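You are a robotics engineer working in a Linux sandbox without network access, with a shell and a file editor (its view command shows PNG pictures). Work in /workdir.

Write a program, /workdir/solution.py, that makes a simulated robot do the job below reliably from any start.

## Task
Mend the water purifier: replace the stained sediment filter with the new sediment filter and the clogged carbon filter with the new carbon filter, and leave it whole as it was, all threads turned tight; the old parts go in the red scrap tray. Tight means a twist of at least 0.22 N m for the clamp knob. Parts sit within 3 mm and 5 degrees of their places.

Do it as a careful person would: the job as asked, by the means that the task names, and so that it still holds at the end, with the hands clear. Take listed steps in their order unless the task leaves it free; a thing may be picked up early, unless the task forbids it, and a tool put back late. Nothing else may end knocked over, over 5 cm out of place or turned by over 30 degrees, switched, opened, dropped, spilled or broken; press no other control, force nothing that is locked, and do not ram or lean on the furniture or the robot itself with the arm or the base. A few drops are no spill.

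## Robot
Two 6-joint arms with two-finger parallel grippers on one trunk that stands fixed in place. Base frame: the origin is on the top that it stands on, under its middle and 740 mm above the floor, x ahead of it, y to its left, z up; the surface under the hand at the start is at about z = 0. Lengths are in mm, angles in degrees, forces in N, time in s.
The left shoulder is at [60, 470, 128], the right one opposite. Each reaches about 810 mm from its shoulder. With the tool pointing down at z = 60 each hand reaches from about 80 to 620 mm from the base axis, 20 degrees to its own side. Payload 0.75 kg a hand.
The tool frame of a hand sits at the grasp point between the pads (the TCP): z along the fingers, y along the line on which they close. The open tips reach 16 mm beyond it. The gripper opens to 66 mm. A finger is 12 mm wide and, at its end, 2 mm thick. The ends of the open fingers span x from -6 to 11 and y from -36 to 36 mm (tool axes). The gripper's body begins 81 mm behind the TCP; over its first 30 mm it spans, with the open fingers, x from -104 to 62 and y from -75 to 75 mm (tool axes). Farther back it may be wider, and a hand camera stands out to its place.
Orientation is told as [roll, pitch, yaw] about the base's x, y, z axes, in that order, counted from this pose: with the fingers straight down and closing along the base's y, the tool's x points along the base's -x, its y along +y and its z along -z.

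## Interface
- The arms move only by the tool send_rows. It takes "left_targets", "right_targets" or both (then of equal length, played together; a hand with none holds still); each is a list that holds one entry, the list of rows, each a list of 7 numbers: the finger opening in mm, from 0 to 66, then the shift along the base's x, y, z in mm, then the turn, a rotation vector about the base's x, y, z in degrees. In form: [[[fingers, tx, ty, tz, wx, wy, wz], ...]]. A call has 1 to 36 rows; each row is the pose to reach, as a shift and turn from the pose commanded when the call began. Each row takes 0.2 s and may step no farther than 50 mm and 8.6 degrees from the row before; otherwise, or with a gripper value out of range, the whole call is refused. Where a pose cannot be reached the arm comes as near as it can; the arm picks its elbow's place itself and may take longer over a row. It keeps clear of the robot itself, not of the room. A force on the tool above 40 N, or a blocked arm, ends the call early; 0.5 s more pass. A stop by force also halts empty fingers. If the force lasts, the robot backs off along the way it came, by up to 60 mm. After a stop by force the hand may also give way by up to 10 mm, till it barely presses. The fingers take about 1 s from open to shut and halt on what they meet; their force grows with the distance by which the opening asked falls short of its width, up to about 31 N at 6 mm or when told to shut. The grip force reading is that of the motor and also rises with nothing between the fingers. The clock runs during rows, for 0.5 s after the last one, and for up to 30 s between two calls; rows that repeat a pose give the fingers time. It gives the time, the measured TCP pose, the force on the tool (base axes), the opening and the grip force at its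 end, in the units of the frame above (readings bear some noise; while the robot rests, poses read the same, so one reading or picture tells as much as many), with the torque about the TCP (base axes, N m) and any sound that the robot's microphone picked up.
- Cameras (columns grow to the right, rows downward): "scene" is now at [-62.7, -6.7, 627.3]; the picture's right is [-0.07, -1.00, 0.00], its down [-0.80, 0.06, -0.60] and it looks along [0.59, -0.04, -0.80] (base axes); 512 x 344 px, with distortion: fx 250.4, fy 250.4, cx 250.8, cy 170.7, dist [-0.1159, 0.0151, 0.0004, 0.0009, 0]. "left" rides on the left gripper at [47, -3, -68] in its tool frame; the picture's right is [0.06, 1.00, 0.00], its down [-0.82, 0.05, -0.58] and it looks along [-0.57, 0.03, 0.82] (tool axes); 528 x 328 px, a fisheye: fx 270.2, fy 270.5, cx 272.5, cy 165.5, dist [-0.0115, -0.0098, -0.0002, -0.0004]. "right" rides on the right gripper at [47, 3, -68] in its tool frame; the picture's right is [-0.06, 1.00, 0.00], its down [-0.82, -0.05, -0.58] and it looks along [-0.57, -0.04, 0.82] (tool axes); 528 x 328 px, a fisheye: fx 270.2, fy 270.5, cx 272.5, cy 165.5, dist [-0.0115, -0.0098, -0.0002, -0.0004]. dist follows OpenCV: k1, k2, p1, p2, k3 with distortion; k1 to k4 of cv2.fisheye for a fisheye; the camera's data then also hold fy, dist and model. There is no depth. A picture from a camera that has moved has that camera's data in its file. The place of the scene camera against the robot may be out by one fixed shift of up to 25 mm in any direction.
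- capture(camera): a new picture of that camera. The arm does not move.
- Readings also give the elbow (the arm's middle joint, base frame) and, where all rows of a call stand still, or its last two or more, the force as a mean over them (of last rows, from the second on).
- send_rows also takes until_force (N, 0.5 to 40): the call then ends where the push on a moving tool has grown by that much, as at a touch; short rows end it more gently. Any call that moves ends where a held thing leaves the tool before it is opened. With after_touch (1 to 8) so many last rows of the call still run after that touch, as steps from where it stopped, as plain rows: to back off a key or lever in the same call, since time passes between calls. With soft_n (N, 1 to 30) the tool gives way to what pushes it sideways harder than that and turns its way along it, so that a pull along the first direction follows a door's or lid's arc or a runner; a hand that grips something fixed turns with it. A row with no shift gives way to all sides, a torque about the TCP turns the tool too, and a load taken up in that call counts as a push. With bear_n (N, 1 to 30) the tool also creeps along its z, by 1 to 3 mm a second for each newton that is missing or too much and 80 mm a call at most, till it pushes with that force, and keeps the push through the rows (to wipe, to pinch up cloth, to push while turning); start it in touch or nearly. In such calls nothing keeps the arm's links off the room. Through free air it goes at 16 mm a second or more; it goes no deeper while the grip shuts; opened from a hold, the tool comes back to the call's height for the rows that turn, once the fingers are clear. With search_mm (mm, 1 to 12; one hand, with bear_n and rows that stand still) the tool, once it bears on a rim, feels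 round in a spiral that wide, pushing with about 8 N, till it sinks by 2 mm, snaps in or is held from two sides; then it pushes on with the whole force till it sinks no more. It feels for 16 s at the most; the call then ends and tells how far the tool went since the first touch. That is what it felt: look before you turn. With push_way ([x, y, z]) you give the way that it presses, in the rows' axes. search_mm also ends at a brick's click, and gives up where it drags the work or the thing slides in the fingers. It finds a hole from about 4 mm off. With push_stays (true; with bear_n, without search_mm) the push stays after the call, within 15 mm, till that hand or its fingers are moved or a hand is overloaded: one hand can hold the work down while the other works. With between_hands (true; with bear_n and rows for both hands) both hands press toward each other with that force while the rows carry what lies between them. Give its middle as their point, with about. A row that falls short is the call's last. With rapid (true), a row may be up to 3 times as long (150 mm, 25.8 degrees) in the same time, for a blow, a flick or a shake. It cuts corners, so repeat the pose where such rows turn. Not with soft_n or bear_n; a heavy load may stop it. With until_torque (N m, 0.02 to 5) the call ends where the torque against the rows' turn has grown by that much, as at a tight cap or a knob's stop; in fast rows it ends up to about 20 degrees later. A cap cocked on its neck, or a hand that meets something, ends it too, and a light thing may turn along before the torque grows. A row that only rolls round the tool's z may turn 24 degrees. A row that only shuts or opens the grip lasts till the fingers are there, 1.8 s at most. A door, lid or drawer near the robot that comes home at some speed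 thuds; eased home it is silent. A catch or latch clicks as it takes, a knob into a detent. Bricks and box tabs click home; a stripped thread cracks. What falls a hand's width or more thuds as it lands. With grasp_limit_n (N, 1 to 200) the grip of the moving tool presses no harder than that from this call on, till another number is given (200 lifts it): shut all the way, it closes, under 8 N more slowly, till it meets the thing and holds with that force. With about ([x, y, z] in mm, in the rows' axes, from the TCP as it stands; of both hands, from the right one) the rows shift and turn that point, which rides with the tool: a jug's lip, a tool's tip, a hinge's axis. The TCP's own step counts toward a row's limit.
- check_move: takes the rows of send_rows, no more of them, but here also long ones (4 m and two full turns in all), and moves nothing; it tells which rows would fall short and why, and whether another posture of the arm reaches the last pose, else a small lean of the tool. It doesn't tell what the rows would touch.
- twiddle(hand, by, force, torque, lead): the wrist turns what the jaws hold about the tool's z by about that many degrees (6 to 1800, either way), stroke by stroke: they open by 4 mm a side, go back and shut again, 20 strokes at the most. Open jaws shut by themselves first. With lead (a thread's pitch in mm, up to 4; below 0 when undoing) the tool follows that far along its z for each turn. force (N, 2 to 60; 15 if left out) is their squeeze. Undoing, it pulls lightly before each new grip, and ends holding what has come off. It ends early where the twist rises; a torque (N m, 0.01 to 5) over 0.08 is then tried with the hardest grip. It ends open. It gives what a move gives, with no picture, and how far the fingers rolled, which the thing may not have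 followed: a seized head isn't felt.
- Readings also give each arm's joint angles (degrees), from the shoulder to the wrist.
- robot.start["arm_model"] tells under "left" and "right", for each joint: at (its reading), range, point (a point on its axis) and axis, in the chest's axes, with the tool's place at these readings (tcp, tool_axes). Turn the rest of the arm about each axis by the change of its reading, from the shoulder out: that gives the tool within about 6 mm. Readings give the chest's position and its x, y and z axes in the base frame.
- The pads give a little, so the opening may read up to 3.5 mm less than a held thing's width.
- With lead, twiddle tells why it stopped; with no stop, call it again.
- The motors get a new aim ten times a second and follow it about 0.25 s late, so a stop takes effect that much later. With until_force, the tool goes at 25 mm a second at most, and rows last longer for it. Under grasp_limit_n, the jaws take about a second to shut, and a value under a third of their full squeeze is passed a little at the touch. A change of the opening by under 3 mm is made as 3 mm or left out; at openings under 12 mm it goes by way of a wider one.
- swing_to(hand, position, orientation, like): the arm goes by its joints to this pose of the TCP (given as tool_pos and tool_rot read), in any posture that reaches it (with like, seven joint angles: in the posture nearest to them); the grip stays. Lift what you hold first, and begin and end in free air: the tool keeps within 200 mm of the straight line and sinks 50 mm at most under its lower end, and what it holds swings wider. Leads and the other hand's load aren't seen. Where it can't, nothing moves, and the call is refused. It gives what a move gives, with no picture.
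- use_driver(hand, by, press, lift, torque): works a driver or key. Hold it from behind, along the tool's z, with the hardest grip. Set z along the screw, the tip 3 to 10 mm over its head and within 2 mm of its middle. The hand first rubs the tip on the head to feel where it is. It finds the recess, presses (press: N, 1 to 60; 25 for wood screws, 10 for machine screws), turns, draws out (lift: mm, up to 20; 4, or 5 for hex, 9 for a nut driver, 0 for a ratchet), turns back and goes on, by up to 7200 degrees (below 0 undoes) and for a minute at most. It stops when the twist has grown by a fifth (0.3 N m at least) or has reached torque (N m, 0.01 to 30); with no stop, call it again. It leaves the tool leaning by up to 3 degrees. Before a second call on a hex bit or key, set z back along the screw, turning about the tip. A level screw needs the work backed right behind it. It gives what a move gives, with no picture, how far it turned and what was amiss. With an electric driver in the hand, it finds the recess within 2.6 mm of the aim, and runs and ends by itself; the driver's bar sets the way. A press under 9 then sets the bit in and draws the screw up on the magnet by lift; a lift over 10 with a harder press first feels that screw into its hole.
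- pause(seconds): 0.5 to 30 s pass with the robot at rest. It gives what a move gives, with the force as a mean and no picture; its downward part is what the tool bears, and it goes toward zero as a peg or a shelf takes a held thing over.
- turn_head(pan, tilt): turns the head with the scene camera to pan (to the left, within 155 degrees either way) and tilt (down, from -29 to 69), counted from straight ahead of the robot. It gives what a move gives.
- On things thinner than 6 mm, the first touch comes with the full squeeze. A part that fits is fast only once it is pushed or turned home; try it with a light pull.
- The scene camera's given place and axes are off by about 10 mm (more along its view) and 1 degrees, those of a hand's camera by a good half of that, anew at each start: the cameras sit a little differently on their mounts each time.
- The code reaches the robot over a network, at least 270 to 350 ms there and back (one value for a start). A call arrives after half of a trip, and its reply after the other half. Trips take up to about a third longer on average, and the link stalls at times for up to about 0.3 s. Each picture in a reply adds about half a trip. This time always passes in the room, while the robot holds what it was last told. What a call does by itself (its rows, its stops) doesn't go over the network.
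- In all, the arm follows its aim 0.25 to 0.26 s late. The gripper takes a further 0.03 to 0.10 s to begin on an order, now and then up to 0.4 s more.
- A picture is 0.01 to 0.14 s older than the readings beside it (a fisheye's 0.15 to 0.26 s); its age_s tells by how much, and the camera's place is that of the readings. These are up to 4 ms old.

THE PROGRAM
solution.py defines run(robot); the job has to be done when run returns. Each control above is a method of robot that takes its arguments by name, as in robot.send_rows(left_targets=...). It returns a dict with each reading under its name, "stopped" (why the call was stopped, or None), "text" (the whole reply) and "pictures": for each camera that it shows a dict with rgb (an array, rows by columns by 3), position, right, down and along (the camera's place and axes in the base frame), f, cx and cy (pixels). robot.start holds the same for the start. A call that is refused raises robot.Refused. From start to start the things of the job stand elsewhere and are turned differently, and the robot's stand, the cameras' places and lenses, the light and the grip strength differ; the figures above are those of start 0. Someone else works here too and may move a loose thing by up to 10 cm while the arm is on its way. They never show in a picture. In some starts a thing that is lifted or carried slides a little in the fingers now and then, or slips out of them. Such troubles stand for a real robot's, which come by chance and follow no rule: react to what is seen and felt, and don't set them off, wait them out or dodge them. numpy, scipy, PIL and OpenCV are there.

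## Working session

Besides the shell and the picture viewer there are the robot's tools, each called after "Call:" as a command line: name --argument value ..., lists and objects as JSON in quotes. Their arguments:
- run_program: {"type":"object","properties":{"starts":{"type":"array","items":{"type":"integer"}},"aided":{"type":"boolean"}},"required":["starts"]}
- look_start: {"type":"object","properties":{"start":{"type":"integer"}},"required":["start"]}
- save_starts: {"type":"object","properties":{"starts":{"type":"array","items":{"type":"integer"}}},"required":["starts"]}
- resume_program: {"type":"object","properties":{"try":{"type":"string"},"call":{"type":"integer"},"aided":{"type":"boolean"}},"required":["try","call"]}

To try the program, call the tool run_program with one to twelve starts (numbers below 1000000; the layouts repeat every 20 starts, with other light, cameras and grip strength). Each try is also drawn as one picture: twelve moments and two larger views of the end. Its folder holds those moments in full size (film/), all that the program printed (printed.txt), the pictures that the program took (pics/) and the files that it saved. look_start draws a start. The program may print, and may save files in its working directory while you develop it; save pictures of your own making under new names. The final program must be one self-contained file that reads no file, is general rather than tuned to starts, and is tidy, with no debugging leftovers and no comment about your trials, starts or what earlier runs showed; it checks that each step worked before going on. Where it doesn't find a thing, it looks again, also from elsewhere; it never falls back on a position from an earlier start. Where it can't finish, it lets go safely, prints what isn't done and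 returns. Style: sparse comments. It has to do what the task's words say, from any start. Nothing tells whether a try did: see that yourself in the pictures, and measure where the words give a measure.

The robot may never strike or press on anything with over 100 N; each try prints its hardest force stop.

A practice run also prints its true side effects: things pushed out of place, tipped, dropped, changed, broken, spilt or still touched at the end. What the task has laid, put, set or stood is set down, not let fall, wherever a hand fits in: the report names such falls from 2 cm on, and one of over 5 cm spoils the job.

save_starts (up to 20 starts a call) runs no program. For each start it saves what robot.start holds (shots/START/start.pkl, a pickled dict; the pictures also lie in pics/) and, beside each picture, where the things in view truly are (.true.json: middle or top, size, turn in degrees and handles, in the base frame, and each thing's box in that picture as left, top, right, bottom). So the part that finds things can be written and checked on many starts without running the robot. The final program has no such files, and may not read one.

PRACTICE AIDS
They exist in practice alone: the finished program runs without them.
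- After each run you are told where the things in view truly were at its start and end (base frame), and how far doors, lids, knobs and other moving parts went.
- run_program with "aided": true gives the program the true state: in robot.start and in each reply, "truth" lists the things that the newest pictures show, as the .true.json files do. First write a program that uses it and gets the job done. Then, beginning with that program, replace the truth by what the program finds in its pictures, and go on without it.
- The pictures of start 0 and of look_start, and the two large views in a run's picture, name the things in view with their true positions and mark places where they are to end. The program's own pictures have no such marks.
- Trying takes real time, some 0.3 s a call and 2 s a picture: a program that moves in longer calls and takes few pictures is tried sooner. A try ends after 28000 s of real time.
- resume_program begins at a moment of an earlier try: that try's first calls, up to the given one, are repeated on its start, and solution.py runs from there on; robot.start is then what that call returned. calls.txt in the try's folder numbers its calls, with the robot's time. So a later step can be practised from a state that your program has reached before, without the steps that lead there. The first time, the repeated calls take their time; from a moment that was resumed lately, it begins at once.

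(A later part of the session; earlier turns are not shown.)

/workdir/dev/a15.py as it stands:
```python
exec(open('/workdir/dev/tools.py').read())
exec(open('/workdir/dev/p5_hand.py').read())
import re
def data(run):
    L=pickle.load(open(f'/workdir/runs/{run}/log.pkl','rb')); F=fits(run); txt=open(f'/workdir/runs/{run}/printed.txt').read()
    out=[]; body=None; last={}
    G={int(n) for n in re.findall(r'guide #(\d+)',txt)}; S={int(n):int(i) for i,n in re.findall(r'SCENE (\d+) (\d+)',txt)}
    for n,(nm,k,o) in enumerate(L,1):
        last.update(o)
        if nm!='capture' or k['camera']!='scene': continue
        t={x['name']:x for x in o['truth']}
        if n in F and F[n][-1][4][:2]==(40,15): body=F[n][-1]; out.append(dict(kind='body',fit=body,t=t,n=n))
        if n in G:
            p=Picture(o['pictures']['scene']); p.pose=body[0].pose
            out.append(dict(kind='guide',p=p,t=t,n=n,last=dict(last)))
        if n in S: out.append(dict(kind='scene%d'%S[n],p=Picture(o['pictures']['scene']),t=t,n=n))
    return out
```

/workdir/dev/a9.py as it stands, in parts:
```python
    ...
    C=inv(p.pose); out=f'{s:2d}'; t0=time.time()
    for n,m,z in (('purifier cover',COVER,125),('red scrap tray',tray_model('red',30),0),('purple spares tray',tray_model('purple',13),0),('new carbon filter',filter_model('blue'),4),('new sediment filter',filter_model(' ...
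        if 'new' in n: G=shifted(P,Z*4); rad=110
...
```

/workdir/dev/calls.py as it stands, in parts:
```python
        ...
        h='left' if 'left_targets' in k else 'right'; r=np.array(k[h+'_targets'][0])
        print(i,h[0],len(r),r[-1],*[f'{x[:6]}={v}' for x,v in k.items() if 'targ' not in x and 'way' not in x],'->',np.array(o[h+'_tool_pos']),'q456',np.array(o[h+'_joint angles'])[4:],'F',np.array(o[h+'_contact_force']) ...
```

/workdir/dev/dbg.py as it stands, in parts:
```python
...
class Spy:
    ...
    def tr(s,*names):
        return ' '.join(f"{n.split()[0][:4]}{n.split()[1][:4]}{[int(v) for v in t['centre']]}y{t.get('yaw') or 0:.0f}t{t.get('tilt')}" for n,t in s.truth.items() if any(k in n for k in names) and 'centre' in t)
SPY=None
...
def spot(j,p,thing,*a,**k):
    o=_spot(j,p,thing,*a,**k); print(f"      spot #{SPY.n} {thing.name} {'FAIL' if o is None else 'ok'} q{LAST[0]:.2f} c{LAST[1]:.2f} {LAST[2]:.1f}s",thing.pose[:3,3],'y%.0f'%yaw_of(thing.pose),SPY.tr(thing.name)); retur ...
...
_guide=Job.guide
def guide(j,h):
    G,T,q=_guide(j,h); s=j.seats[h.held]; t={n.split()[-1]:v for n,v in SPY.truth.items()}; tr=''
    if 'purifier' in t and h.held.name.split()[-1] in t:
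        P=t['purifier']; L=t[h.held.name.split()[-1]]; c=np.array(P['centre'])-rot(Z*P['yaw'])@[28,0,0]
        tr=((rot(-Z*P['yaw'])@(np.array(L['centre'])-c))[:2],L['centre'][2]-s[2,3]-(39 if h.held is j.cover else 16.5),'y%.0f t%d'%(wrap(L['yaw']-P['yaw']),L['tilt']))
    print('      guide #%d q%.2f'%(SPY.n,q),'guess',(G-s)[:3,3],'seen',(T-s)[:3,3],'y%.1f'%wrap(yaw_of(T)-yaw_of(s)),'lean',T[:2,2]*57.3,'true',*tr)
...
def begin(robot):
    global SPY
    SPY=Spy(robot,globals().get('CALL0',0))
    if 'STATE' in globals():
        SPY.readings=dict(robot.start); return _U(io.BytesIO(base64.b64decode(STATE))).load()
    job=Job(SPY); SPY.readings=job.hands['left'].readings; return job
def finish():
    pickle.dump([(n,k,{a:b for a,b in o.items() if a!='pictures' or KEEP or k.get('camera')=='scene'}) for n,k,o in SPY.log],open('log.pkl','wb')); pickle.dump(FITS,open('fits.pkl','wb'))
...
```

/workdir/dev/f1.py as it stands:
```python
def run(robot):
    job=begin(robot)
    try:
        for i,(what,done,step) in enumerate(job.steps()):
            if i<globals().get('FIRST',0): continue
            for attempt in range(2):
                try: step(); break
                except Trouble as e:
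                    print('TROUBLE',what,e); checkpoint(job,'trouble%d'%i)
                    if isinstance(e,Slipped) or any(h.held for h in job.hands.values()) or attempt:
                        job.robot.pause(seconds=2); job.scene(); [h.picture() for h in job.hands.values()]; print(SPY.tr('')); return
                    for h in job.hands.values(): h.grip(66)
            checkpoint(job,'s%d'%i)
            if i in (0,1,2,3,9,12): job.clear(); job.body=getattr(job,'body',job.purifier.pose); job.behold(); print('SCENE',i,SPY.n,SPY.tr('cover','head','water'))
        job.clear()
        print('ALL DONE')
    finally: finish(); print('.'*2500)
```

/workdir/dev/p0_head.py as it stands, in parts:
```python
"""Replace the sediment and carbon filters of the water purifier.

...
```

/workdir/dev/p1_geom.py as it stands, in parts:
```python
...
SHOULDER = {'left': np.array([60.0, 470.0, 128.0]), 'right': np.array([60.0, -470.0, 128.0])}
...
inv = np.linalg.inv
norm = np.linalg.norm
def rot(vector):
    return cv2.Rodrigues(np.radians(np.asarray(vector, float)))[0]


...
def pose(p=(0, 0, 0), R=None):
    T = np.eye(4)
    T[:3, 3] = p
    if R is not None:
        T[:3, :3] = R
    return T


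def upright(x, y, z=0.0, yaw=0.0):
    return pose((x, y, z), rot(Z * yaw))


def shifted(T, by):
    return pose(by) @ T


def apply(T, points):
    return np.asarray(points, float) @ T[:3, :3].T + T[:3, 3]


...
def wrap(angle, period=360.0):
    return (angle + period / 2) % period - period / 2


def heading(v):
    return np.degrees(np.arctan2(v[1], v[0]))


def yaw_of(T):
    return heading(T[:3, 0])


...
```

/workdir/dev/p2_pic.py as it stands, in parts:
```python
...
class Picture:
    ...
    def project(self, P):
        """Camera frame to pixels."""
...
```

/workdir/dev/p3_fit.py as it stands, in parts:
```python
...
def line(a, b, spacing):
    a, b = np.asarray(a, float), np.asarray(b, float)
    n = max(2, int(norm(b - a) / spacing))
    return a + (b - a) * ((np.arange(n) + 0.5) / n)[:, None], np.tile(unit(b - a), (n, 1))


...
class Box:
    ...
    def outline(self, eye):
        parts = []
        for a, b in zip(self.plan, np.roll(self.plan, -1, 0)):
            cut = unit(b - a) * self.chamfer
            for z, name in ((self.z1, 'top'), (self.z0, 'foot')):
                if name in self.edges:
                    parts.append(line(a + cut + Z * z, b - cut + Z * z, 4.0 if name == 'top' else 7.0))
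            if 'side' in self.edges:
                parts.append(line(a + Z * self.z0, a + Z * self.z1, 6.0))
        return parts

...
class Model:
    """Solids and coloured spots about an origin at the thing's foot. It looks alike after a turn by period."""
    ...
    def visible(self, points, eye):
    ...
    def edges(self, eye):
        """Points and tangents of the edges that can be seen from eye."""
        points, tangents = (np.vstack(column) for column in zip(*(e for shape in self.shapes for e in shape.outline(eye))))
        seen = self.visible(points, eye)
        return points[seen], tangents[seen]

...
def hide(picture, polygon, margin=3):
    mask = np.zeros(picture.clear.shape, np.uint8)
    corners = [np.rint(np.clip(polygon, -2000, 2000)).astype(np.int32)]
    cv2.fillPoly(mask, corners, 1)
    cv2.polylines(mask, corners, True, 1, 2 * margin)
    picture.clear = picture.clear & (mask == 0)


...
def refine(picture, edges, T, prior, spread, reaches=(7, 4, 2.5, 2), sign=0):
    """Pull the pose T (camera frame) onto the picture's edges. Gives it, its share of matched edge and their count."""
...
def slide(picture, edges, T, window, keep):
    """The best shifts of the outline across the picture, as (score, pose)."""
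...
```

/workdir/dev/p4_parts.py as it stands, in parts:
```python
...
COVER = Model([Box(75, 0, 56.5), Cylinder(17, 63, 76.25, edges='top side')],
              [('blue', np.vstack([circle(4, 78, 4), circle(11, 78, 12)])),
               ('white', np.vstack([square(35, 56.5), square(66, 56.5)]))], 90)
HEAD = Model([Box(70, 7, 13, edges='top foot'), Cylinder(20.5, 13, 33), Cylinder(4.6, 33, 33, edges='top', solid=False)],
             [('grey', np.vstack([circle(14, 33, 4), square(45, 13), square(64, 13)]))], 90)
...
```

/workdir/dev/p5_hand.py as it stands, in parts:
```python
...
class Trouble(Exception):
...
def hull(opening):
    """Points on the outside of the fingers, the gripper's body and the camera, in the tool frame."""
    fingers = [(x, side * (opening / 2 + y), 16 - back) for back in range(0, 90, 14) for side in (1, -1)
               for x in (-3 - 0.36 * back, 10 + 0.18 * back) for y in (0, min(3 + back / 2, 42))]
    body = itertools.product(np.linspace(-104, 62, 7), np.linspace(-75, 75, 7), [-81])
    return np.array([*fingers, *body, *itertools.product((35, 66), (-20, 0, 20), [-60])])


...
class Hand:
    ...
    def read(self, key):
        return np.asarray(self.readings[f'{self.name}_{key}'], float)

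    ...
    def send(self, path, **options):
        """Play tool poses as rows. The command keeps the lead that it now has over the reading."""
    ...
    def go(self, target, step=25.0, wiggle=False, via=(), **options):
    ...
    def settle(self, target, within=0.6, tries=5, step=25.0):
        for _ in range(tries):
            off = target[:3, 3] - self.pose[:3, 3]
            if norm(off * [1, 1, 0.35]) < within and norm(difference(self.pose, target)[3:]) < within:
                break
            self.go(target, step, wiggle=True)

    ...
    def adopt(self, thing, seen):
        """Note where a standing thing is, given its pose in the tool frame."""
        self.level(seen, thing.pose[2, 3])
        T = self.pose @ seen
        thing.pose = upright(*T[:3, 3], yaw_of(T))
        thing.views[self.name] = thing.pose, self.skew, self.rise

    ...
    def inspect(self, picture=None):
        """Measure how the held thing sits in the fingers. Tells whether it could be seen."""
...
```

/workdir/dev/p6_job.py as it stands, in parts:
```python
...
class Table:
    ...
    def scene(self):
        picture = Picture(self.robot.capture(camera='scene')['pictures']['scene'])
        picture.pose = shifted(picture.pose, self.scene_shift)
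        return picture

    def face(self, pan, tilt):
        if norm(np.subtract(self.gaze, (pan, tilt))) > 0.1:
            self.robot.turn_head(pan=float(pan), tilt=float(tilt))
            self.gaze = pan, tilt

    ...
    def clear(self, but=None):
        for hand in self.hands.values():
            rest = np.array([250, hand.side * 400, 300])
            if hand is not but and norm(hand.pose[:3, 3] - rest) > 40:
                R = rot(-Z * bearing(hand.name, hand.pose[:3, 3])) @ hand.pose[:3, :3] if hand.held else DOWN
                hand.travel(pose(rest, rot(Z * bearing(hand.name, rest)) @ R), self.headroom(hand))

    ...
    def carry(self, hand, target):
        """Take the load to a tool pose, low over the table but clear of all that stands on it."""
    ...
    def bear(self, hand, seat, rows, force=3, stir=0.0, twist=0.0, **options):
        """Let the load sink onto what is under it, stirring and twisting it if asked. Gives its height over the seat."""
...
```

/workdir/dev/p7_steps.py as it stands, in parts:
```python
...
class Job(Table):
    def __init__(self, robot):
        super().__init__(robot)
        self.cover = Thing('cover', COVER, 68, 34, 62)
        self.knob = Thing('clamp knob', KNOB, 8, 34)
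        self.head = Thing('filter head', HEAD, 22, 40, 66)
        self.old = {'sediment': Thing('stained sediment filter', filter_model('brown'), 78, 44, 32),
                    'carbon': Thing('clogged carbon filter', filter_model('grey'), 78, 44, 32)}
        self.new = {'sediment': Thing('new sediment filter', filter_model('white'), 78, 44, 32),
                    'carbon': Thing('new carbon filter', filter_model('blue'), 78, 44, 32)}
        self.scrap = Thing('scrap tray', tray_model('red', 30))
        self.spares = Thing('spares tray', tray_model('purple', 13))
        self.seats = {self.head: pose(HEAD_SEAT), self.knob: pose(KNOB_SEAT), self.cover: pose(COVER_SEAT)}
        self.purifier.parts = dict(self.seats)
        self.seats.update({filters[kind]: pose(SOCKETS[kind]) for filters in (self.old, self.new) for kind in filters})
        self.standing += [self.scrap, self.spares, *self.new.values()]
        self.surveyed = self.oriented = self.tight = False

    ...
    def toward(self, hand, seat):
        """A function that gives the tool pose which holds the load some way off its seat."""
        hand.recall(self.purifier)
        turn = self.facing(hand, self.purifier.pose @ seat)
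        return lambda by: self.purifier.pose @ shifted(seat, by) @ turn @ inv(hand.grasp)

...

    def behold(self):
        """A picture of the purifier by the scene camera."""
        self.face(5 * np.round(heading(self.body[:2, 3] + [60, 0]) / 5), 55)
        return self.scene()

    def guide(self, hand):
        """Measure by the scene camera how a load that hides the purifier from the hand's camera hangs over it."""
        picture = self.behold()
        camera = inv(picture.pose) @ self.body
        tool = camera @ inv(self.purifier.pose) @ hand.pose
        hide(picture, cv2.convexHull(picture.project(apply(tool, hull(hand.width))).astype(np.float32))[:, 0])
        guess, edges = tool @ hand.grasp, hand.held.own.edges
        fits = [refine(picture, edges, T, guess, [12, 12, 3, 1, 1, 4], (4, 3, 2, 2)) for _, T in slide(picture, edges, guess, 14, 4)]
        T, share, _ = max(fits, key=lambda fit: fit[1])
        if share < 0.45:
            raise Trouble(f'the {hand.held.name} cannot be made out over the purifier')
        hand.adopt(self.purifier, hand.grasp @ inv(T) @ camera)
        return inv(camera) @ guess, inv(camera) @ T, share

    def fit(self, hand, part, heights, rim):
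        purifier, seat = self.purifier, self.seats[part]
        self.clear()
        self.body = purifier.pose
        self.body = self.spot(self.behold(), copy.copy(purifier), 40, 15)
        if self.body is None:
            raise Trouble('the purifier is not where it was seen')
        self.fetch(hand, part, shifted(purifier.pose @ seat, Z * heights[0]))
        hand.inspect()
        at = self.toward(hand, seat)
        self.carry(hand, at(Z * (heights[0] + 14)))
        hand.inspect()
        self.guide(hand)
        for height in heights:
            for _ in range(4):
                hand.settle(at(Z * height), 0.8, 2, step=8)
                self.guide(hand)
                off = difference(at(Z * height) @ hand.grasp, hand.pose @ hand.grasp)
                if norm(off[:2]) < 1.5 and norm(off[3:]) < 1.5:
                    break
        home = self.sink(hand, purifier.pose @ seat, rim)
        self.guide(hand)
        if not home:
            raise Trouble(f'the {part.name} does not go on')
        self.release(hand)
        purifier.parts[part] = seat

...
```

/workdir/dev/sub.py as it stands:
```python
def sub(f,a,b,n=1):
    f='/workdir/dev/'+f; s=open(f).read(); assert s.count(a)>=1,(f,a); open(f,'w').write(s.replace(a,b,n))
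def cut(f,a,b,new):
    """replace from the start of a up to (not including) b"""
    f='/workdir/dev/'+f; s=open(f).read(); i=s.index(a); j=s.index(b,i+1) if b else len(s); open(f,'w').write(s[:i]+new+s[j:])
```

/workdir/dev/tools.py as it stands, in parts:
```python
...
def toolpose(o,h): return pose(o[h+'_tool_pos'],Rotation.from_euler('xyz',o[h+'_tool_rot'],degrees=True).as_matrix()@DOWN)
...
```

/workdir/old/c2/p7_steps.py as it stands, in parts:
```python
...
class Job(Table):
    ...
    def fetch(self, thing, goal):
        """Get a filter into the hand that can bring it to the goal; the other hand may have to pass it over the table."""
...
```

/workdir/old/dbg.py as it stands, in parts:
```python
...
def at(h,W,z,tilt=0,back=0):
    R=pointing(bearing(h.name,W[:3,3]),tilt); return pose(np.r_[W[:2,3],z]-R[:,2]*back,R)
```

View /workdir/v/m.png

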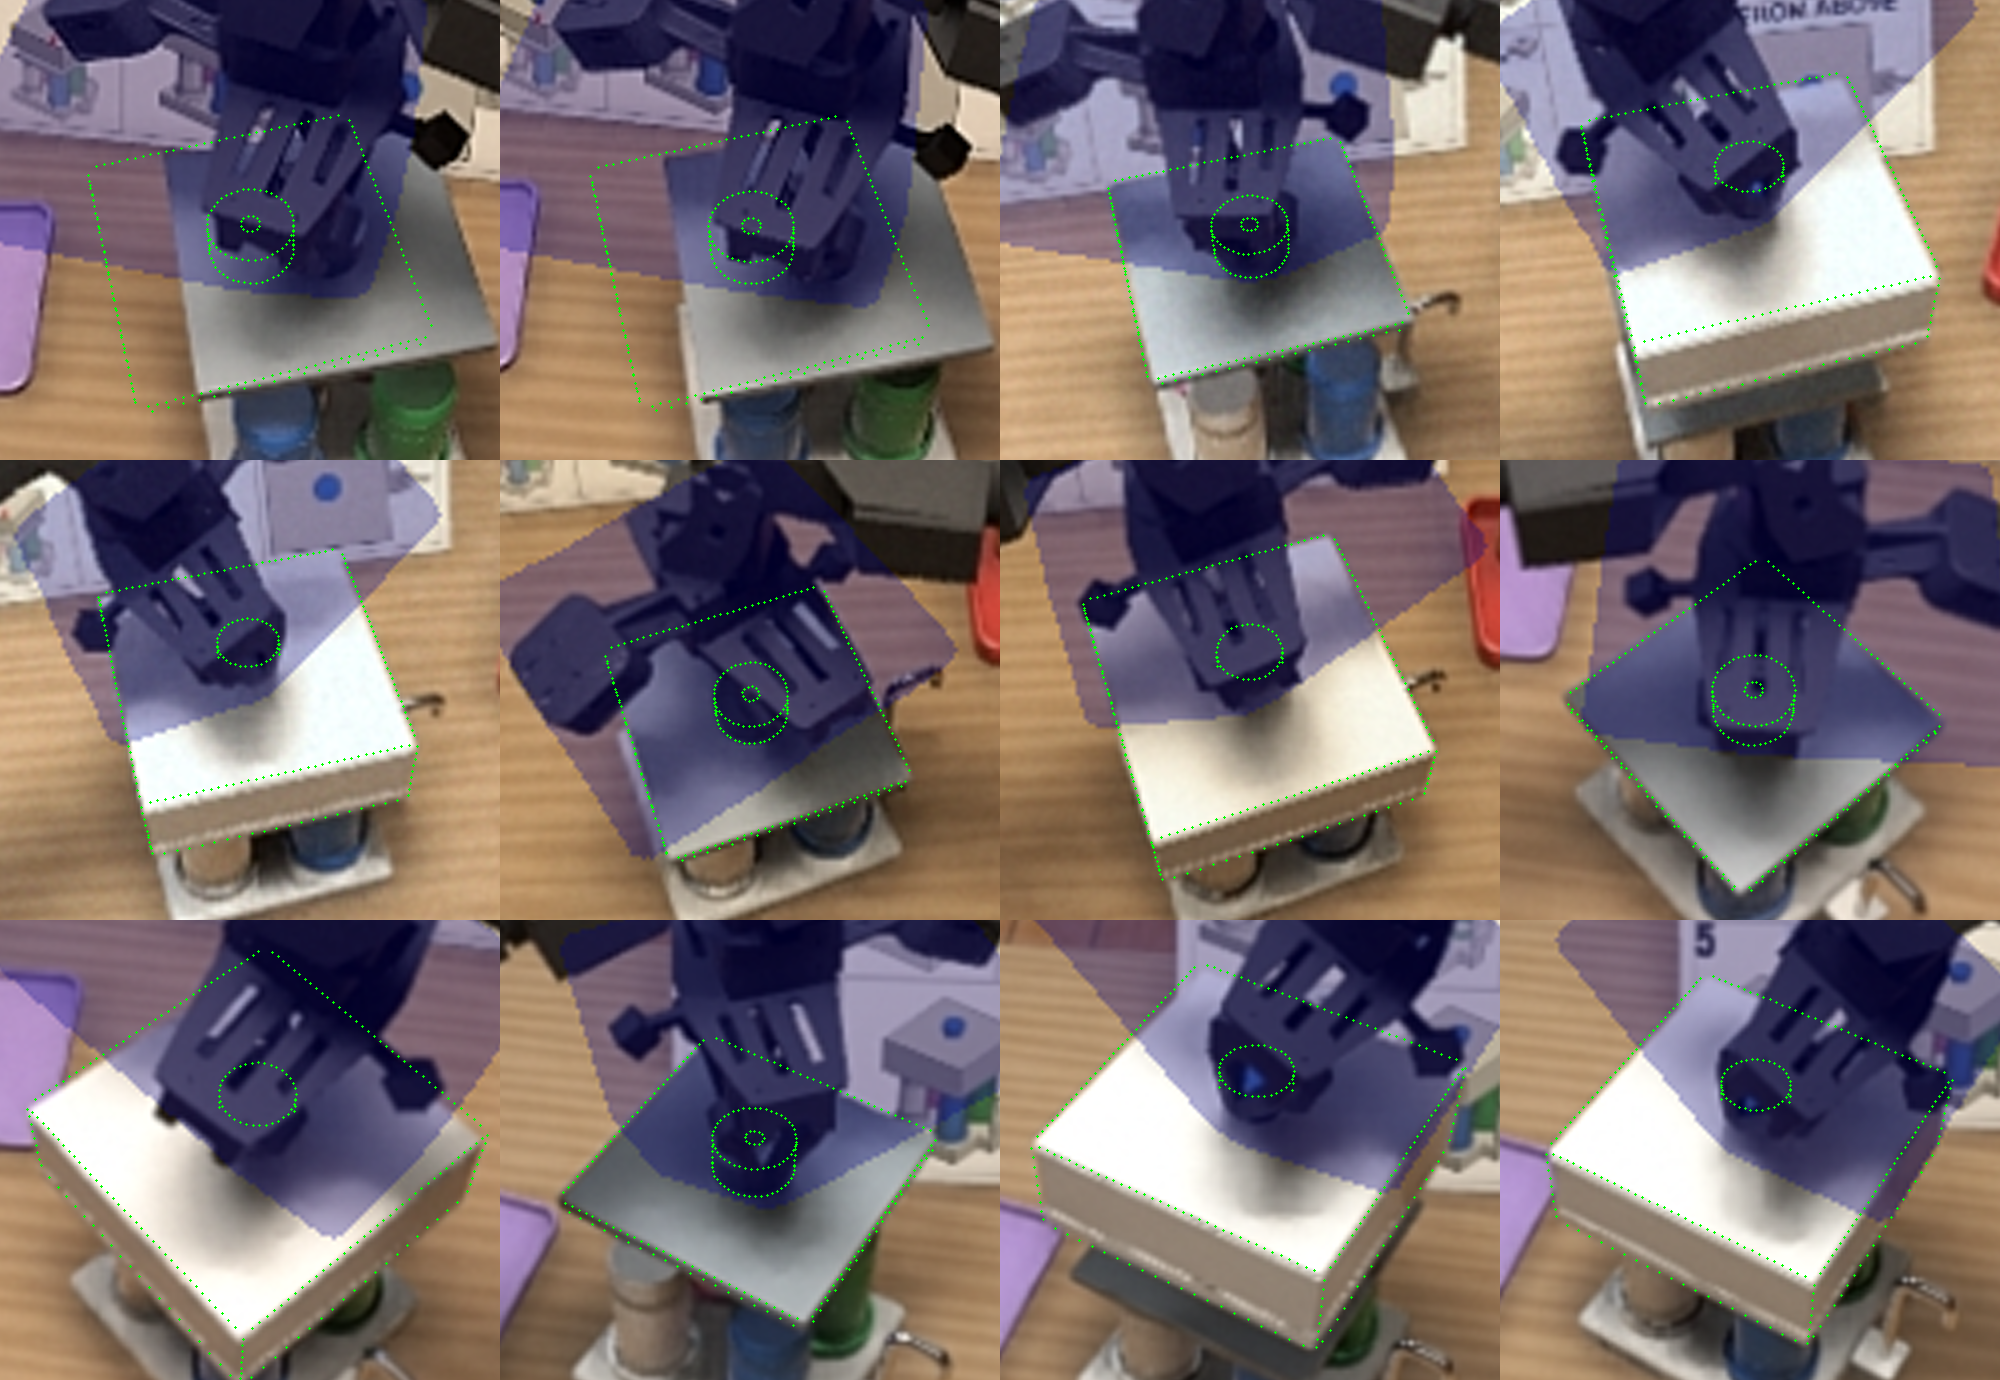

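```bash
cd /workdir; cat > /tmp/a.py <<'E'
exec(open('/workdir/dev/a15.py').read())
D={s:data('030_start%d'%s) for s in (11,12,13,15,17)}
def true_body(t,keep={}):
    P=t['water purifier']; c=np.array(P['centre'])-rot(Z*P['yaw'])@[27.7,0,0]; return upright(c[0],c[1],0,P['yaw'])
def sil(M):
    def f(eye):
        p,t=M.edges(eye); k=M.visible(p,2*p-eye); return p[k],t[k]
    return f
for sb,usesil,sl in (([15,15,16,1,1,5],0,[12,12,.01,.01,.01,4]),([15,15,16,1,1,5],1,[12,12,.01,.01,.01,4]),([15,15,16,.3,.3,5],1,[12,12,.01,.01,.01,4]),([15,15,16,1,1,5],1,[12,12,6,.01,.01,4])):
  print('body spread',sb,usesil,sl); E={'h':[],'c':[]}
  for s,d in D.items():
    nb=0;row=''
    for e in d:
        if e['kind']=='body':
            p,m,cam,g,args,o=e['fit']; W=p.pose@o[0]; G=cam@upright(*W[:2,3],0,yaw_of(W))
            B,q,_=refine(p,m.edges,o[0],G,sb,(4,3,2,2)); TB=true_body(e['t']); TB=TB@pose(R=rot(Z*90*round(wrap(yaw_of(W)-yaw_of(TB))/90)))
            part='filter head' if len(m.shapes)>12 else 'purifier cover'; row+=' | %s:'%(part[-4:])
        if e['kind']=='guide':
            L=e['t'][part]; M=HEAD if part=='filter head' else COVER; p=e['p']
            if L['tilt']>3: continue
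            R=inv(TB)@upright(*L['centre'][:2],L['centre'][2]-(16.5 if M is HEAD else 39),L['yaw'])
            h=min(SHOULDER,key=lambda h:norm(e['last'][h+'_tool_pos'][:2]-TB[:2,3])); tool=B@inv(TB)@toolpose(e['last'],h)
            keep=p.clear; H=hull(40); hide(p,cv2.convexHull(p.project(apply(tool,H[H[:,2]>-80]*[1,1,1])).astype('f4'))[:,0])
            T,q,_=refine(p,sil(M) if usesil else M.edges,B@R,B@R,sl,(4,3,2,2))
            p.clear=keep
            err=TB[:3,:3]@((inv(B)@T)[:3,3]-R[:3,3]); row+=' (%.1f %.1f q%.0f)'%(*err[:2],q*100); E[part[-4] if M is HEAD else 'c'].append(err)
    print(s,row)
  for k in E: print(k,np.mean(E[k],0),np.std(E[k],0))
E
python3 /tmp/a.py
```

```text
body spread [15, 15, 16, 1, 1, 5] 0 [12, 12, 0.01, 0.01, 0.01, 4]
11  | head: (-1.3 -1.1 q90) (-0.8 -0.6 q81) (0.2 -1.0 q81) | over: (-6.9 1.6 q75) (-6.3 1.3 q76) (-4.2 1.4 q85) (-4.2 0.9 q82) (-2.7 1.0 q85) (-4.7 0.2 q78)
12  | head: (0.3 0.2 q82) (0.1 0.6 q81) (0.1 -0.4 q80) | over: | over: (-3.0 1.3 q78) (-2.6 1.5 q81) (-1.7 1.7 q81) (-1.1 0.6 q86) (-2.3 0.4 q88)
13  | head: (-1.0 0.8 q84) (-1.1 0.6 q84) (-0.2 0.8 q88) | over: (-3.8 0.6 q77) (-3.7 1.0 q85) (-2.3 0.9 q82) (-2.9 0.9 q78)
15  | head: (0.3 0.2 q87) (-0.1 0.9 q85) (0.8 0.1 q86) | over: (-5.0 -0.1 q72) (-1.9 0.2 q76) (-1.6 -0.3 q81) (-0.2 -0.9 q85) (0.0 -0.4 q86) (-3.1 0.1 q80)
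17  | head: (-1.9 -0.5 q87) (-1.0 -0.8 q86) (-0.2 0.6 q77) | over: (-2.4 1.5 q63) (-1.0 2.6 q73) (-1.2 1.9 q78) (-2.1 1.3 q80) (0.1 1.0 q60)
h [-0.38  0.02 -0.  ] [0.73 0.69 0.  ]
c [-2.72  0.85 -0.  ] [1.76 0.79 0.  ]
body spread [15, 15, 16, 1, 1, 5] 1 [12, 12, 0.01, 0.01, 0.01, 4]
11  | head: (2.3 -0.6 q96) (2.7 -0.2 q92) (2.9 -0.8 q82) | over: (-1.6 2.6 q86) (-0.7 1.7 q83) (-0.4 1.7 q92) (-0.6 1.7 q86) (0.1 1.4 q88) (0.4 0.9 q89)
12  | head: (2.7 0.9 q83) (2.4 1.1 q82) (2.1 0.2 q75) | over: | over: (-0.2 2.2 q78) (-1.3 2.4 q78) (-0.6 2.1 q78) (-1.6 1.7 q81) (-0.0 1.2 q89)
13  | head: (-0.3 1.4 q88) (-0.9 1.3 q85) (0.8 1.3 q91) | over: (-1.6 0.9 q74) (-2.7 0.8 q78) (-1.9 0.9 q73) (-0.8 0.5 q70)
15  | head: (2.6 0.7 q85) (2.1 1.2 q85) (3.6 0.0 q86) | over: (-0.5 -2.2 q77) (0.1 -2.2 q77) (-0.4 -1.6 q76) (1.0 -1.5 q81) (0.7 -0.9 q80) (-0.2 -2.0 q76)
17  | head: (2.1 -0.5 q92) (2.9 -0.9 q93) (2.9 0.8 q80) | over: (-0.9 1.4 q79) (-0.1 2.6 q79) (-0.6 1.9 q84) (0.1 1.2 q80) (-0.1 1.0 q79)
h [ 2.07  0.39 -0.  ] [1.2  0.81 0.  ]
c [-0.55  0.79 -0.  ] [0.83 1.5  0.  ]
body spread [15, 15, 16, 0.3, 0.3, 5] 1 [12, 12, 0.01, 0.01, 0.01, 4]
11  | head: (2.0 -1.2 q96) (2.4 -0.6 q93) (2.7 -0.8 q83) | over: (-1.7 1.7 q86) (-0.8 1.3 q81) (-0.4 1.2 q90) (-0.7 1.1 q84) (0.2 0.9 q86) (0.1 0.5 q88)
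12  | head: (3.3 1.4 q83) (2.9 1.5 q84) (2.5 0.4 q76) | over: | over: (0.5 2.6 q79) (-0.6 2.8 q79) (-0.1 2.4 q77) (-1.4 2.0 q80) (0.0 1.4 q89)
13  | head: (0.4 2.2 q89) (-0.1 2.1 q86) (1.0 1.6 q92) | over: (-0.6 1.6 q76) (-1.9 1.4 q79) (-1.7 1.1 q75) (-1.1 0.5 q79)
15  | head: (4.4 -0.3 q83) (4.7 -0.2 q86) (4.8 -0.9 q85) | over: (1.9 -1.8 q86) (2.0 -2.1 q85) (1.8 -1.9 q85) (1.8 -1.4 q84) (1.3 -1.1 q81) (0.4 -1.5 q85)
17  | head: (3.6 -1.3 q92) (4.2 -1.6 q93) (3.7 0.6 q80) | over: (0.6 1.1 q74) (1.2 2.0 q75) (1.0 1.1 q79) (1.7 0.6 q80) (1.0 1.0 q73)
h [ 2.83  0.2  -0.  ] [1.47 1.26 0.  ]
c [ 0.18  0.71 -0.  ] [1.19 1.42 0.  ]
body spread [15, 15, 16, 1, 1, 5] 1 [12, 12, 6, 0.01, 0.01, 4]
11  | head: (3.6 -0.6 q98) (2.4 -0.2 q93) (-1.0 0.5 q83) | over: (3.4 -0.2 q93) (2.5 0.8 q89) (0.9 1.3 q93) (1.9 1.3 q91) (2.0 1.2 q92) (3.1 0.4 q93)
12  | head: (2.8 0.9 q82) (3.0 1.2 q83) (2.1 0.3 q76) | over: | over: (4.3 -0.4 q93) (1.8 1.0 q88) (1.3 1.5 q83) (0.7 0.6 q89) (1.8 0.6 q95)
13  | head: (2.1 1.1 q91) (1.8 1.2 q89) (2.5 1.2 q94) | over: (1.4 0.8 q94) (-0.0 0.9 q95) (0.6 0.9 q87) (1.9 0.7 q90)
15  | head: (6.7 0.1 q89) (5.6 0.9 q88) (7.2 -0.5 q91) | over: (5.2 -0.3 q90) (5.8 -0.9 q89) (5.2 -0.7 q90) (4.2 -0.9 q88) (4.6 -0.5 q88) (4.5 -0.3 q90)
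17  | head: (2.8 -0.6 q93) (3.6 -1.0 q93) (0.1 1.0 q84) | over: (3.0 -0.2 q89) (3.2 1.1 q86) (1.9 0.7 q88) (2.5 0.3 q87) (5.2 0.0 q92)
h [ 3.03  0.36 -1.24] [2.11 0.75 2.88]
c [ 2.8   0.38 -5.55] [1.61 0.71 1.5 ]
```

```bash
cd /workdir; cat > /tmp/a.py <<'E'
exec(open('/workdir/dev/a15.py').read())
D={s:data('030_start%d'%s) for s in (11,12,13,15,17)}
def true_body(t,keep={}):
    P=t['water purifier']; c=np.array(P['centre'])-rot(Z*P['yaw'])@[27.7,0,0]; return upright(c[0],c[1],0,P['yaw'])
def sil(M):
    def f(eye):
        p,t=M.edges(eye); k=M.visible(p,2*p-eye); return p[k],t[k]
    return f
V=[]
for s,d in D.items():
    for e in d:
        if e['kind']=='body':
            p,m,cam,g,args,o=e['fit']; W=p.pose@o[0]; G=cam@upright(*W[:2,3],0,yaw_of(W))
            B,q,_=refine(p,m.edges,o[0],G,[15,15,16,1,1,5],(4,3,2,2)); TB=true_body(e['t']); TB=TB@pose(R=rot(Z*90*round(wrap(yaw_of(W)-yaw_of(TB))/90)))
            part='filter head' if len(m.shapes)>12 else 'purifier cover'
        if e['kind'] in('guide','scene12') and part[0]=='p':
            L=e['t'][part]; p=e['p']
            if L['tilt']>2: continue
            R=inv(TB)@upright(*L['centre'][:2],L['centre'][2]-39,L['yaw'])
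            if e['kind']=='guide':
                h=min(SHOULDER,key=lambda h:norm(e['last'][h+'_tool_pos'][:2]-TB[:2,3])); tool=B@inv(TB)@toolpose(e['last'],h)
                H=hull(40); hide(p,cv2.convexHull(p.project(apply(tool,H[H[:,2]>-80]*[1,1,1])).astype('f4'))[:,0])
            V.append((p,B,R,TB,s,e['kind']))
def ev(M,sz,pr=False):
    E=[];Q=[]
    for p,B,R,TB,s,k in V:
        T,q,_=refine(p,sil(M),B@R,B@R,[12,12,sz,.01,.01,4],(4,3,2,2)); E.append(TB[:3,:3]@((inv(B)@T)[:3,3]-R[:3,3])); Q.append(q)
        if pr: print(s,k,E[-1],round(q,2))
    return np.mean(E,0),np.std(E,0),np.mean(Q).round(3)
for half in (73.5,74.2,75):
  for z0,z1 in ((0,56.5),(1,55),(0,53),(1,53)):
    M=Model([Box(half,z0,z1)],[],90); print(half,z0,z1,*ev(M,.01),'|',*ev(M,6))
ev(Model([Box(74.2,0,53)],[],90),.01,True)
E
python3 /tmp/a.py
```

```text
73.5 0 56.5 [-1.8   0.32  0.  ] [1.23 0.73 0.  ] 0.901 | [-2.49  0.39  1.06] [1.23 0.86 1.64] 0.911
73.5 1 55 [-1.87  0.23  0.  ] [1.36 0.47 0.  ] 0.886 | [-3.93  0.34  3.05] [1.12 0.72 1.62] 0.916
73.5 0 53 [-0.94  0.19  0.  ] [1.79 0.63 0.  ] 0.839 | [-4.39  0.31  5.08] [1.17 0.69 1.74] 0.915
73.5 1 53 [-1.33  0.23  0.  ] [1.91 0.69 0.  ] 0.832 | [-4.99  0.3   5.36] [1.23 0.68 1.84] 0.911
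74.2 0 56.5 [-1.35  0.44 -0.  ] [1.1  0.93 0.  ] 0.887 | [ 0.08  0.32 -2.25] [1.39 0.73 1.51] 0.912
74.2 1 55 [-1.48  0.37 -0.  ] [1.15 0.62 0.  ] 0.908 | [-1.38  0.29 -0.21] [1.18 0.63 1.43] 0.914
74.2 0 53 [-0.59  0.28  0.  ] [1.32 0.45 0.  ] 0.901 | [-1.84  0.25  1.83] [1.21 0.61 1.57] 0.914
74.2 1 53 [-0.99  0.29  0.  ] [1.35 0.44 0.  ] 0.892 | [-2.46  0.24  2.12] [1.21 0.61 1.68] 0.911
75 0 56.5 [-0.83  0.54 -0.  ] [1.1 1.5 0. ] 0.803 | [ 2.99  0.26 -5.97] [1.6  0.64 1.39] 0.911
75 1 55 [-0.94  0.48 -0.  ] [1.   0.96 0.  ] 0.854 | [ 1.55  0.21 -3.96] [1.35 0.57 1.3 ] 0.912
75 0 53 [-0.09  0.38 -0.  ] [1.18 0.63 0.  ] 0.894 | [ 1.08  0.17 -1.91] [1.34 0.57 1.46] 0.911
75 1 53 [-0.52  0.38 -0.  ] [1.18 0.59 0.  ] 0.895 | [ 0.46  0.16 -1.61] [1.33 0.57 1.61] 0.907
11 guide [-2.04  0.09 -0.  ] 0.94
11 guide [-1.41  0.42  0.  ] 0.91
11 guide [-0.87  0.85  0.  ] 0.86
11 guide [ 0.08 -0.17  0.  ] 0.89
11 scene12 [0.28 0.42 0.  ] 0.87
12 guide [-0.13 -0.35 -0.  ] 0.93
12 guide [-1.41  0.35  0.  ] 0.89
12 guide [-0.09 -0.07  0.  ] 0.92
12 scene12 [1.   0.17 0.  ] 0.94
13 guide [-2.52  0.82  0.  ] 0.92
13 guide [-3.57  0.9   0.  ] 0.94
13 guide [-2.57  0.92  0.  ] 0.88
13 guide [-1.39  0.74  0.  ] 0.89
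13 scene12 [-0.45  0.73  0.  ] 0.88
15 guide [ 0.47 -0.24  0.  ] 0.89
15 guide [ 0.55 -0.43  0.  ] 0.93
15 guide [-0.06 -0.13  0.  ] 0.91
15 guide [0.94 0.13 0.  ] 0.87
15 guide [ 0.65 -0.01  0.  ] 0.9
15 scene12 [ 1.59 -0.3   0.  ] 0.91
17 guide [-1.9   0.19  0.  ] 0.86
17 guide [-1.29  1.06  0.  ] 0.91
17 guide [ 0.58  0.29 -0.  ] 0.88
```

```bash
cd /workdir; cat > /tmp/e.py <<'E'
exec(open('/workdir/dev/sub.py').read())
sub('p3_fit.py','''                if name in self.edges:
                    parts.append(line(a + cut''','''                if name in self.edges or (name == 'top' and 'back' in self.edges and np.cross(b - a, eye - a)[2] > 0):
                    parts.append(line(a + cut''')
sub('p4_parts.py',"HEAD = Model(","COVER_OUTLINE = Model([Box(74.6, 0, 53.5, edges='back side foot')], [], 90)\nHEAD = Model(")
f='p7_steps.py'
cut(f,"    def behold(","    def fit(self",'''    def behold(self):
        """Measure the purifier by the scene camera. Gives the camera's direction and the purifier's pose in its frame."""
        self.clear()
        self.face(heading(self.purifier.pose[:2, 3] + [60, 0]), 55)
        picture = self.scene()
        seen = self.spot(picture, copy.copy(self.purifier), 40, 15)
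        if seen is None:
            raise Trouble('the purifier is not where it was seen')
        return self.gaze, inv(picture.pose) @ seen

    def trace(self, view, part, guess, spread, hand=None):
        """Fit the head or the cover to the scene camera's picture. The poses are in the purifier's frame."""
        gaze, camera = view
        self.face(*gaze)
        picture = self.scene()
        if hand:
            fingers = apply(camera @ guess @ inv(hand.grasp), hull(hand.width))
            hide(picture, cv2.convexHull(picture.project(fingers[:-55]).astype(np.float32))[:, 0])
        guess, edges = camera @ guess, (COVER_OUTLINE if part is self.cover else part.own).edges
        fits = [refine(picture, edges, T, guess, spread, (4, 3, 2, 2)) for _, T in slide(picture, edges, guess, 14, 4)]
        T, share, _ = max(fits, key=lambda fit: fit[1])
        if share < 0.45:
            raise Trouble(f'the {part.name} cannot be made out over the purifier')
        return inv(camera) @ T

    def guide(self, hand, view):
        """Place the purifier under a load that hides it from the hand's camera."""
        guess = inv(self.purifier.pose) @ hand.pose @ hand.grasp
        seen = self.trace(view, hand.held, guess, [12, 12, 0.8 if hand.held is self.cover else 0.1, 0.01, 0.01, 4], hand)
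        hand.adopt(self.purifier, hand.grasp @ inv(seen))
        return guess, seen

''')
sub('dbg.py',"def guide(j,h):\n    G,T,q=_guide(j,h);","def guide(j,h,v):\n    G,T=_guide(j,h,v);q=0;")
sub('f1.py',"; job.body=getattr(job,'body',job.purifier.pose); job.behold(); print(","; job.scene(); print(")
E
python3 /tmp/e.py; python3 - <<'E'
exec(open('/workdir/dev/tools.py').read()); exec(open('/workdir/dev/p5_hand.py').read())
H=hull(40); print(len(H),(H[:,2]>-70).sum(),H[-56:-53])
E
cat > dev/e21.py <<'E'
PART=globals().get('PART','head')
def bear2(hand,seat,rows,force,stir,twist=0,centre=None,speed=55):
    start=hand.pose; middle=(start@hand.grasp)[:3,3]; fix=(centre-middle)*[1,1,0]; path=[]
    for i in range(rows):
        size=np.sin(np.pi*(i+1)/rows)
        path.append(pose(middle+fix*min((i+1)/4,1)+rot(Z*speed*i)@X*stir*size,rot(Z*twist*size*np.sin(.6*i)))@pose(-middle)@start)
    hand.send(path,bear_n=force,push_way=[0,0,-1])
    return (inv(seat)@hand.pose@hand.grasp)[:3,3]
def run(robot):
    job=begin(robot)
    try:
        P=job.purifier
        part,hand,H,rim=(job.head,job.near,48,40) if PART=='head' else (job.cover,job.far,17,7)
        seat=job.seats[part]; view=job.behold()
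        job.fetch(hand,part,shifted(P.pose@seat,Z*52)); hand.inspect(); at=job.toward(hand,seat)
        job.carry(hand,at(Z*68)); hand.inspect(); job.guide(hand,view); hand.settle(at(Z*52),.8,2,8); job.guide(hand,view)
        for proc in ('dither','stir4','stir7','search'):
          for k,off in enumerate((0,3,3,4.5,4.5)):
            o=rot(Z*(k*140))@X*off
            hand.go(at(Z*H),5); hand.settle(at(o+Z*H),.8,3,8); job.guide(hand,view); S=P.pose@seat; c=apply(S,o)
            if proc=='dither': r=[bear2(hand,S,12,3,3,0,c,150)]; r.append(bear2(hand,S,8,3,0,0,c))
            else:
                r=[bear2(hand,S,7,3,0,0,c)]
                if r[-1][2]>rim-4:
                    if proc=='search': job.bear(hand,S,3,4,search_mm=5); hand.send([hand.pose]*6,soft_n=2); r.append((inv(S)@hand.pose@hand.grasp)[:3,3])
                    else: r.append(bear2(hand,S,30,4,float(proc[4]),4*(PART!='head'),c))
            job.scene(); print('TRIAL',proc,o[:2],*r,SPY.tr(part.name,'water'))
    finally: finish(); print('.'*2500)
E
./mk.sh e21 030_start10 s8
```

```text
111 62 [[  25.12  -62.    -68.  ]
 [-104.    -75.    -81.  ]
 [-104.    -50.    -81.  ]]
resume runs/030_start10 call 248
```

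Call:
resume_program --try "runs/030_start10" --call 248 --aided true

```text
start 10: the program ran to its end; ended at 1197 s after 175 calls; force stops 0; side effects: wp head is still touched; picture: runs/031_start10/film.png
truly, at the start (base frame, mm): water purifier middle [203.0, -22.0, 83.0], turned -168.0 degrees; new sediment filter middle [314.0, 288.0, 54.0], turned -88.0 degrees; new carbon filter middle [317.0, 216.0, 54.0], turned -88.0 degrees; membrane filter middle [200.0, -61.0, 76.0], turned -168.0 degrees; purifier cover middle [229.0, -16.0, 164.0], turned -168.0 degrees; clogged carbon filter middle [184.0, 13.0, 76.0], turned -168.0 degrees; scrap top [373.0, -307.0, 4.0], turned -86.0 degrees; purple spares tray middle [315.0, 252.0, 7.0], turned -88.0 degrees; purifier leaflet middle [539.0, 31.0, 133.0], turned -96.0 degrees; red scrap tray middle [373.0, -307.0, 15.0], turned -86.0 degrees
truly, at the end (base frame, mm): water purifier middle [203.0, -22.0, 83.0], turned -168.0 degrees; new sediment filter middle [259.0, 28.0, 76.0], turned -149.0 degrees; new carbon filter middle [185.0, 14.0, 76.0], turned -119.0 degrees; membrane filter middle [200.0, -61.0, 76.0], turned -168.0 degrees; mineral filter middle [275.0, -46.0, 76.0], turned -168.0 degrees; filter head middle [229.0, -17.0, 167.0], turned -168.0 degrees; purifier cover middle [25.0, 233.0, 39.0], turned 177.0 degrees; clamp knob middle [17.0, -228.0, 11.0], turned 166.0 degrees; stained sediment filter middle [401.0, -271.0, 54.0], turned 169.0 degrees; clogged carbon filter middle [350.0, -323.0, 54.0], turned 107.0 degrees; scrap top [373.0, -307.0, 4.0], turned -86.0 degrees; purifier leaflet middle [539.0, 31.0, 133.0], turned -96.0 degrees; purple spares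 tray middle [315.0, 252.0, 7.0], turned -88.0 degrees; blue shorts middle [461.0, 478.0, 34.0], its own corners (two of the hem, then the upper outer ends) [[471.0, 524.0, 1.0], [342.0, 515.0, 1.0], [343.0, 410.0, 6.0], [491.0, 385.0, 2.0]], the middle of its top edge [385.0, 458.0, 1.0], 18% lying open; red scrap tray middle [373.0, -307.0, 15.0], turned -86.0 degrees
...........................................................................................................................................................................................................................................................................................................................................................................................................................................................................................................................................................................................................................................................................................................................................................................................................................................................................................................................................................................................................................................................................................................................................................................................................................................................................................................................................................................................................................................................................................................................................................................................................................................................................................................................................................................................................................................................................................................................................................................................................................................................................................................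........................................................................................................................................................................................................................................................................................................................................................................................................................................................................................
```

```bash
cd /workdir; r=$(ls runs | tail -1); echo $r; grep -E "guide|TRIAL|TROUBLE|Error|STOP" runs/$r/printed.txt | sed 's/^ *//; s/\[ */[/g; s/  */ /g; s/q0.00//' | cut -c1-170
```

```text
031_start10
guide #267  guess [-6.2 -2. 64.6] seen [-8.8 -3.5 64.6] y0.2 lean [-0.2 -0.1] true [-7.8 -4.7] 63.5 y0 t1
guide #270  guess [-1.1 0.2 50.2] seen [-1.2 1. 50.2] y-0.1 lean [-0.1 -0.2] true [-0.6 -0. ] 49.5 y0 t1
guide #275  guess [0.2 1.5 50. ] seen [0.5 1.3 50. ] y-0.1 lean [0. 0.] true [1.5 0.5] 48.5 y0 t1
TRIAL dither [0. 0.] [1. 0.2 22.8] [0.7 -0.3 4. ] watepuri[203, -22, 83]y-168t0 filthead[230, -16, 138]y-168t1
guide #283  guess [-2.7 2.5 47.4] seen [-2.9 1.5 47.4] y-3.3 lean [0. -0.2] true [-2.4 1.3] 46.5 y-3 t1
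TRIAL dither [-2.3 1.9] [-0. 0.8 22.5] [-0.2 0.7 19.5] watepuri[203, -22, 83]y-168t0 filthead[229, -15, 154]y-171t1
guide #291  guess [0.5 -4.1 49. ] seen [0.7 -4.1 49. ] y-1.5 lean [0.1 0.1] true [1.5 -4.6] 47.5 y-2 t0
TRIAL dither [0.5 -3. ] [-0.2 -1.2 20.7] [0.1 -0.8 19.5] watepuri[203, -22, 83]y-168t0 filthead[230, -16, 154]y-170t1
guide #299  guess [3.8 4.5 44.1] seen [2.7 4.9 44.1] y-0.3 lean [-0.6 -0.4] true [3.3 4.2] 42.5 y0 t1
TRIAL dither [2.2 3.9] [4.8 3.7 41.8] [4. 2.8 41.6] watepuri[203, -22, 83]y-168t0 filthead[231, -12, 176]y-168t1
guide #307  guess [-2.7 0.1 43.8] seen [-2.4 -0.8 43.8] y-0.1 lean [-0.6 -0.8] true [-2. -1.8] 43.5 y0 t1
TRIAL dither [-4.2 -1.5] [-0.8 -0.9 27.4] [-0.2 -0.6 19.3] watepuri[203, -22, 83]y-168t0 filthead[229, -17, 154]y-168t1
guide #315  guess [-0.4 -0.4 45.8] seen [0.1 -0.4 45.8] y-0.5 lean [-0.4 -0.2] true [0.1 -1.2] 44.5 y0 t0
TRIAL stir4 [0. 0.] [0.2 0.6 28.7] watepuri[203, -22, 83]y-168t0 filthead[230, -15, 163]y-168t0
guide #322  guess [-2.6 1. 51.6] seen [-2.9 0.8 51.6] y-0.0 lean [0.4 0.5] true [-2.6 0.4] 50.5 y0 t1
TRIAL stir4 [-2.3 1.9] [0.6 1. 32.9] watepuri[203, -22, 83]y-168t0 filthead[230, -15, 167]y-168t1
guide #329  guess [1. -0.6 46.2] seen [1.2 -0.2 46.2] y-0.2 lean [-0.4 -0.3] true [1.3 -0.5] 44.5 y0 t0
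TRIAL stir4 [0.5 -3. ] [-0.7 0.1 27.7] watepuri[203, -22, 83]y-168t0 filthead[229, -15, 162]y-168t1
guide #336  guess [2.1 4.2 48.4] seen [1.4 4.7 48.4] y0.1 lean [0.1 0.2] true [2.4 4.4] 47.5 y0 t0
TRIAL stir4 [2.2 3.9] [5.1 2.5 41.5] [3.3 2.6 41.5] watepuri[203, -22, 83]y-168t0 filthead[231, -12, 176]y-168t2
guide #344  guess [-5.4 -3.5 48.8] seen [-4.2 -4.5 48.8] y-0.3 lean [0.1 0.4] true [-3.8 -5.5] 47.5 y0 t0
TRIAL stir4 [-4.2 -1.5] [-1.1 -0.7 40.5] [-0.5 0.4 10.4] watepuri[203, -22, 83]y-168t0 filthead[229, -16, 144]y-169t4
guide #352  guess [-1.6 -0.4 46.8] seen [-2.2 -0.4 46.8] y-0.6 lean [0. 0.] true [-1.8 -0.8] 45.5 y0 t1
TRIAL stir7 [0. 0.] [1.8 -0.1 41.5] [-0.3 -0.5 1.4] watepuri[203, -22, 83]y-168t0 filthead[229, -17, 136]y-169t0
guide #359  guess [-2.1 2.3 46.2] seen [-3.1 3.2 46.2] y0.3 lean [-0.4 -0.4] true [-2.2 2.3] 44.5 y0 t3
TRIAL stir7 [-2.3 1.9] [2. 0.3 37.3] [0.7 -0.8 1.2] watepuri[203, -22, 83]y-168t0 filthead[229, -16, 136]y-169t0
guide #367  guess [0.6 -3.7 45. ] seen [1.6 -3.3 45. ] y-0.4 lean [-0.2 -0.2] true [2.7 -3.8] 44.5 y-1 t2
TRIAL stir7 [0.5 -3. ] [-0.9 2.4 41.5] [0.4 -1.9 1.4] watepuri[203, -22, 83]y-168t0 filthead[230, -17, 136]y-168t0
guide #375  guess [0.7 3.7 47.8] seen [-0.3 3.6 47.8] y0.1 lean [0.2 0.1] true [1. 2.7] 46.5 y0 t2
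TRIAL stir7 [2.2 3.9] [5.2 1.8 41.6] [1.6 4.8 41.3] watepuri[203, -22, 83]y-168t0 filthead[228, -11, 176]y-169t0
guide #383  guess [-4.3 0.6 47.8] seen [-3.7 0. 47.8] y-0.1 lean [-0.4 -0.3] true [-2.8 -0.6] 46.5 y0 t2
TRIAL stir7 [-4.2 -1.5] [-0.8 -0.9 31.9] watepuri[203, -22, 83]y-168t0 filthead[229, -17, 166]y-169t2
guide #390  guess [-0.9 -0.3 53.5] seen [-0.9 0.4 53.5] y-0.2 lean [0.2 0.5] true [0.3 -0.3] 52.5 y0 t1
TRIAL search [0. 0.] [1.4 -0.1 35.3] watepuri[203, -22, 83]y-168t0 filthead[230, -15, 169]y-168t2
guide #397  guess [-1.9 2.2 47. ] seen [-2.2 1.8 47. ] y0.4 lean [-0.1 -0.3] true [-1.4 1.1] 45.5 y0 t2
STOP 399 stopped in row 3 (right hand): it sank and bears again, or is held from two sides; the commanded pose is now t
TRIAL search [-2.3 1.9] [3.2 0.4 41.3] [1. -0.2 1. ] watepuri[203, -22, 83]y-168t0 filthead[230, -15, 136]y-168t0
guide #406  guess [0.6 -2.7 47.2] seen [1.2 -2.7 47.2] y-0.1 lean [-0.3 -0.1] true [1.7 -3.6] 46.5 y0 t1
TRIAL search [0.5 -3. ] [-0.4 -1.3 31.3] watepuri[203, -22, 83]y-168t0 filthead[230, -17, 166]y-168t1
guide #412  guess [2.4 4.3 47. ] seen [1.3 4.7 47. ] y-0.1 lean [-0.3 -0.1] true [2.2 3.4] 45.5 y0 t1
STOP 414 stopped in row 3 (right hand): it sank and bears again, or is held from two sides; the commanded pose is now t
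TRIAL search [2.2 3.9] [4.6 1.8 42.9] [1.1 -1.5 1.1] watepuri[203, -22, 83]y-168t0 filthead[230, -17, 136]y-169t0
guide #421  guess [-5.7 -1.8 44.7] seen [-4.7 -3. 44.6] y-0.2 lean [-0. -0.1] true [-3.4 -3.5] 43.5 y0 t1
TRIAL search [-4.2 -1.5] [-1.1 -0.7 32.5] watepuri[203, -22, 83]y-168t0 filthead[229, -17, 167]y-168t1
```

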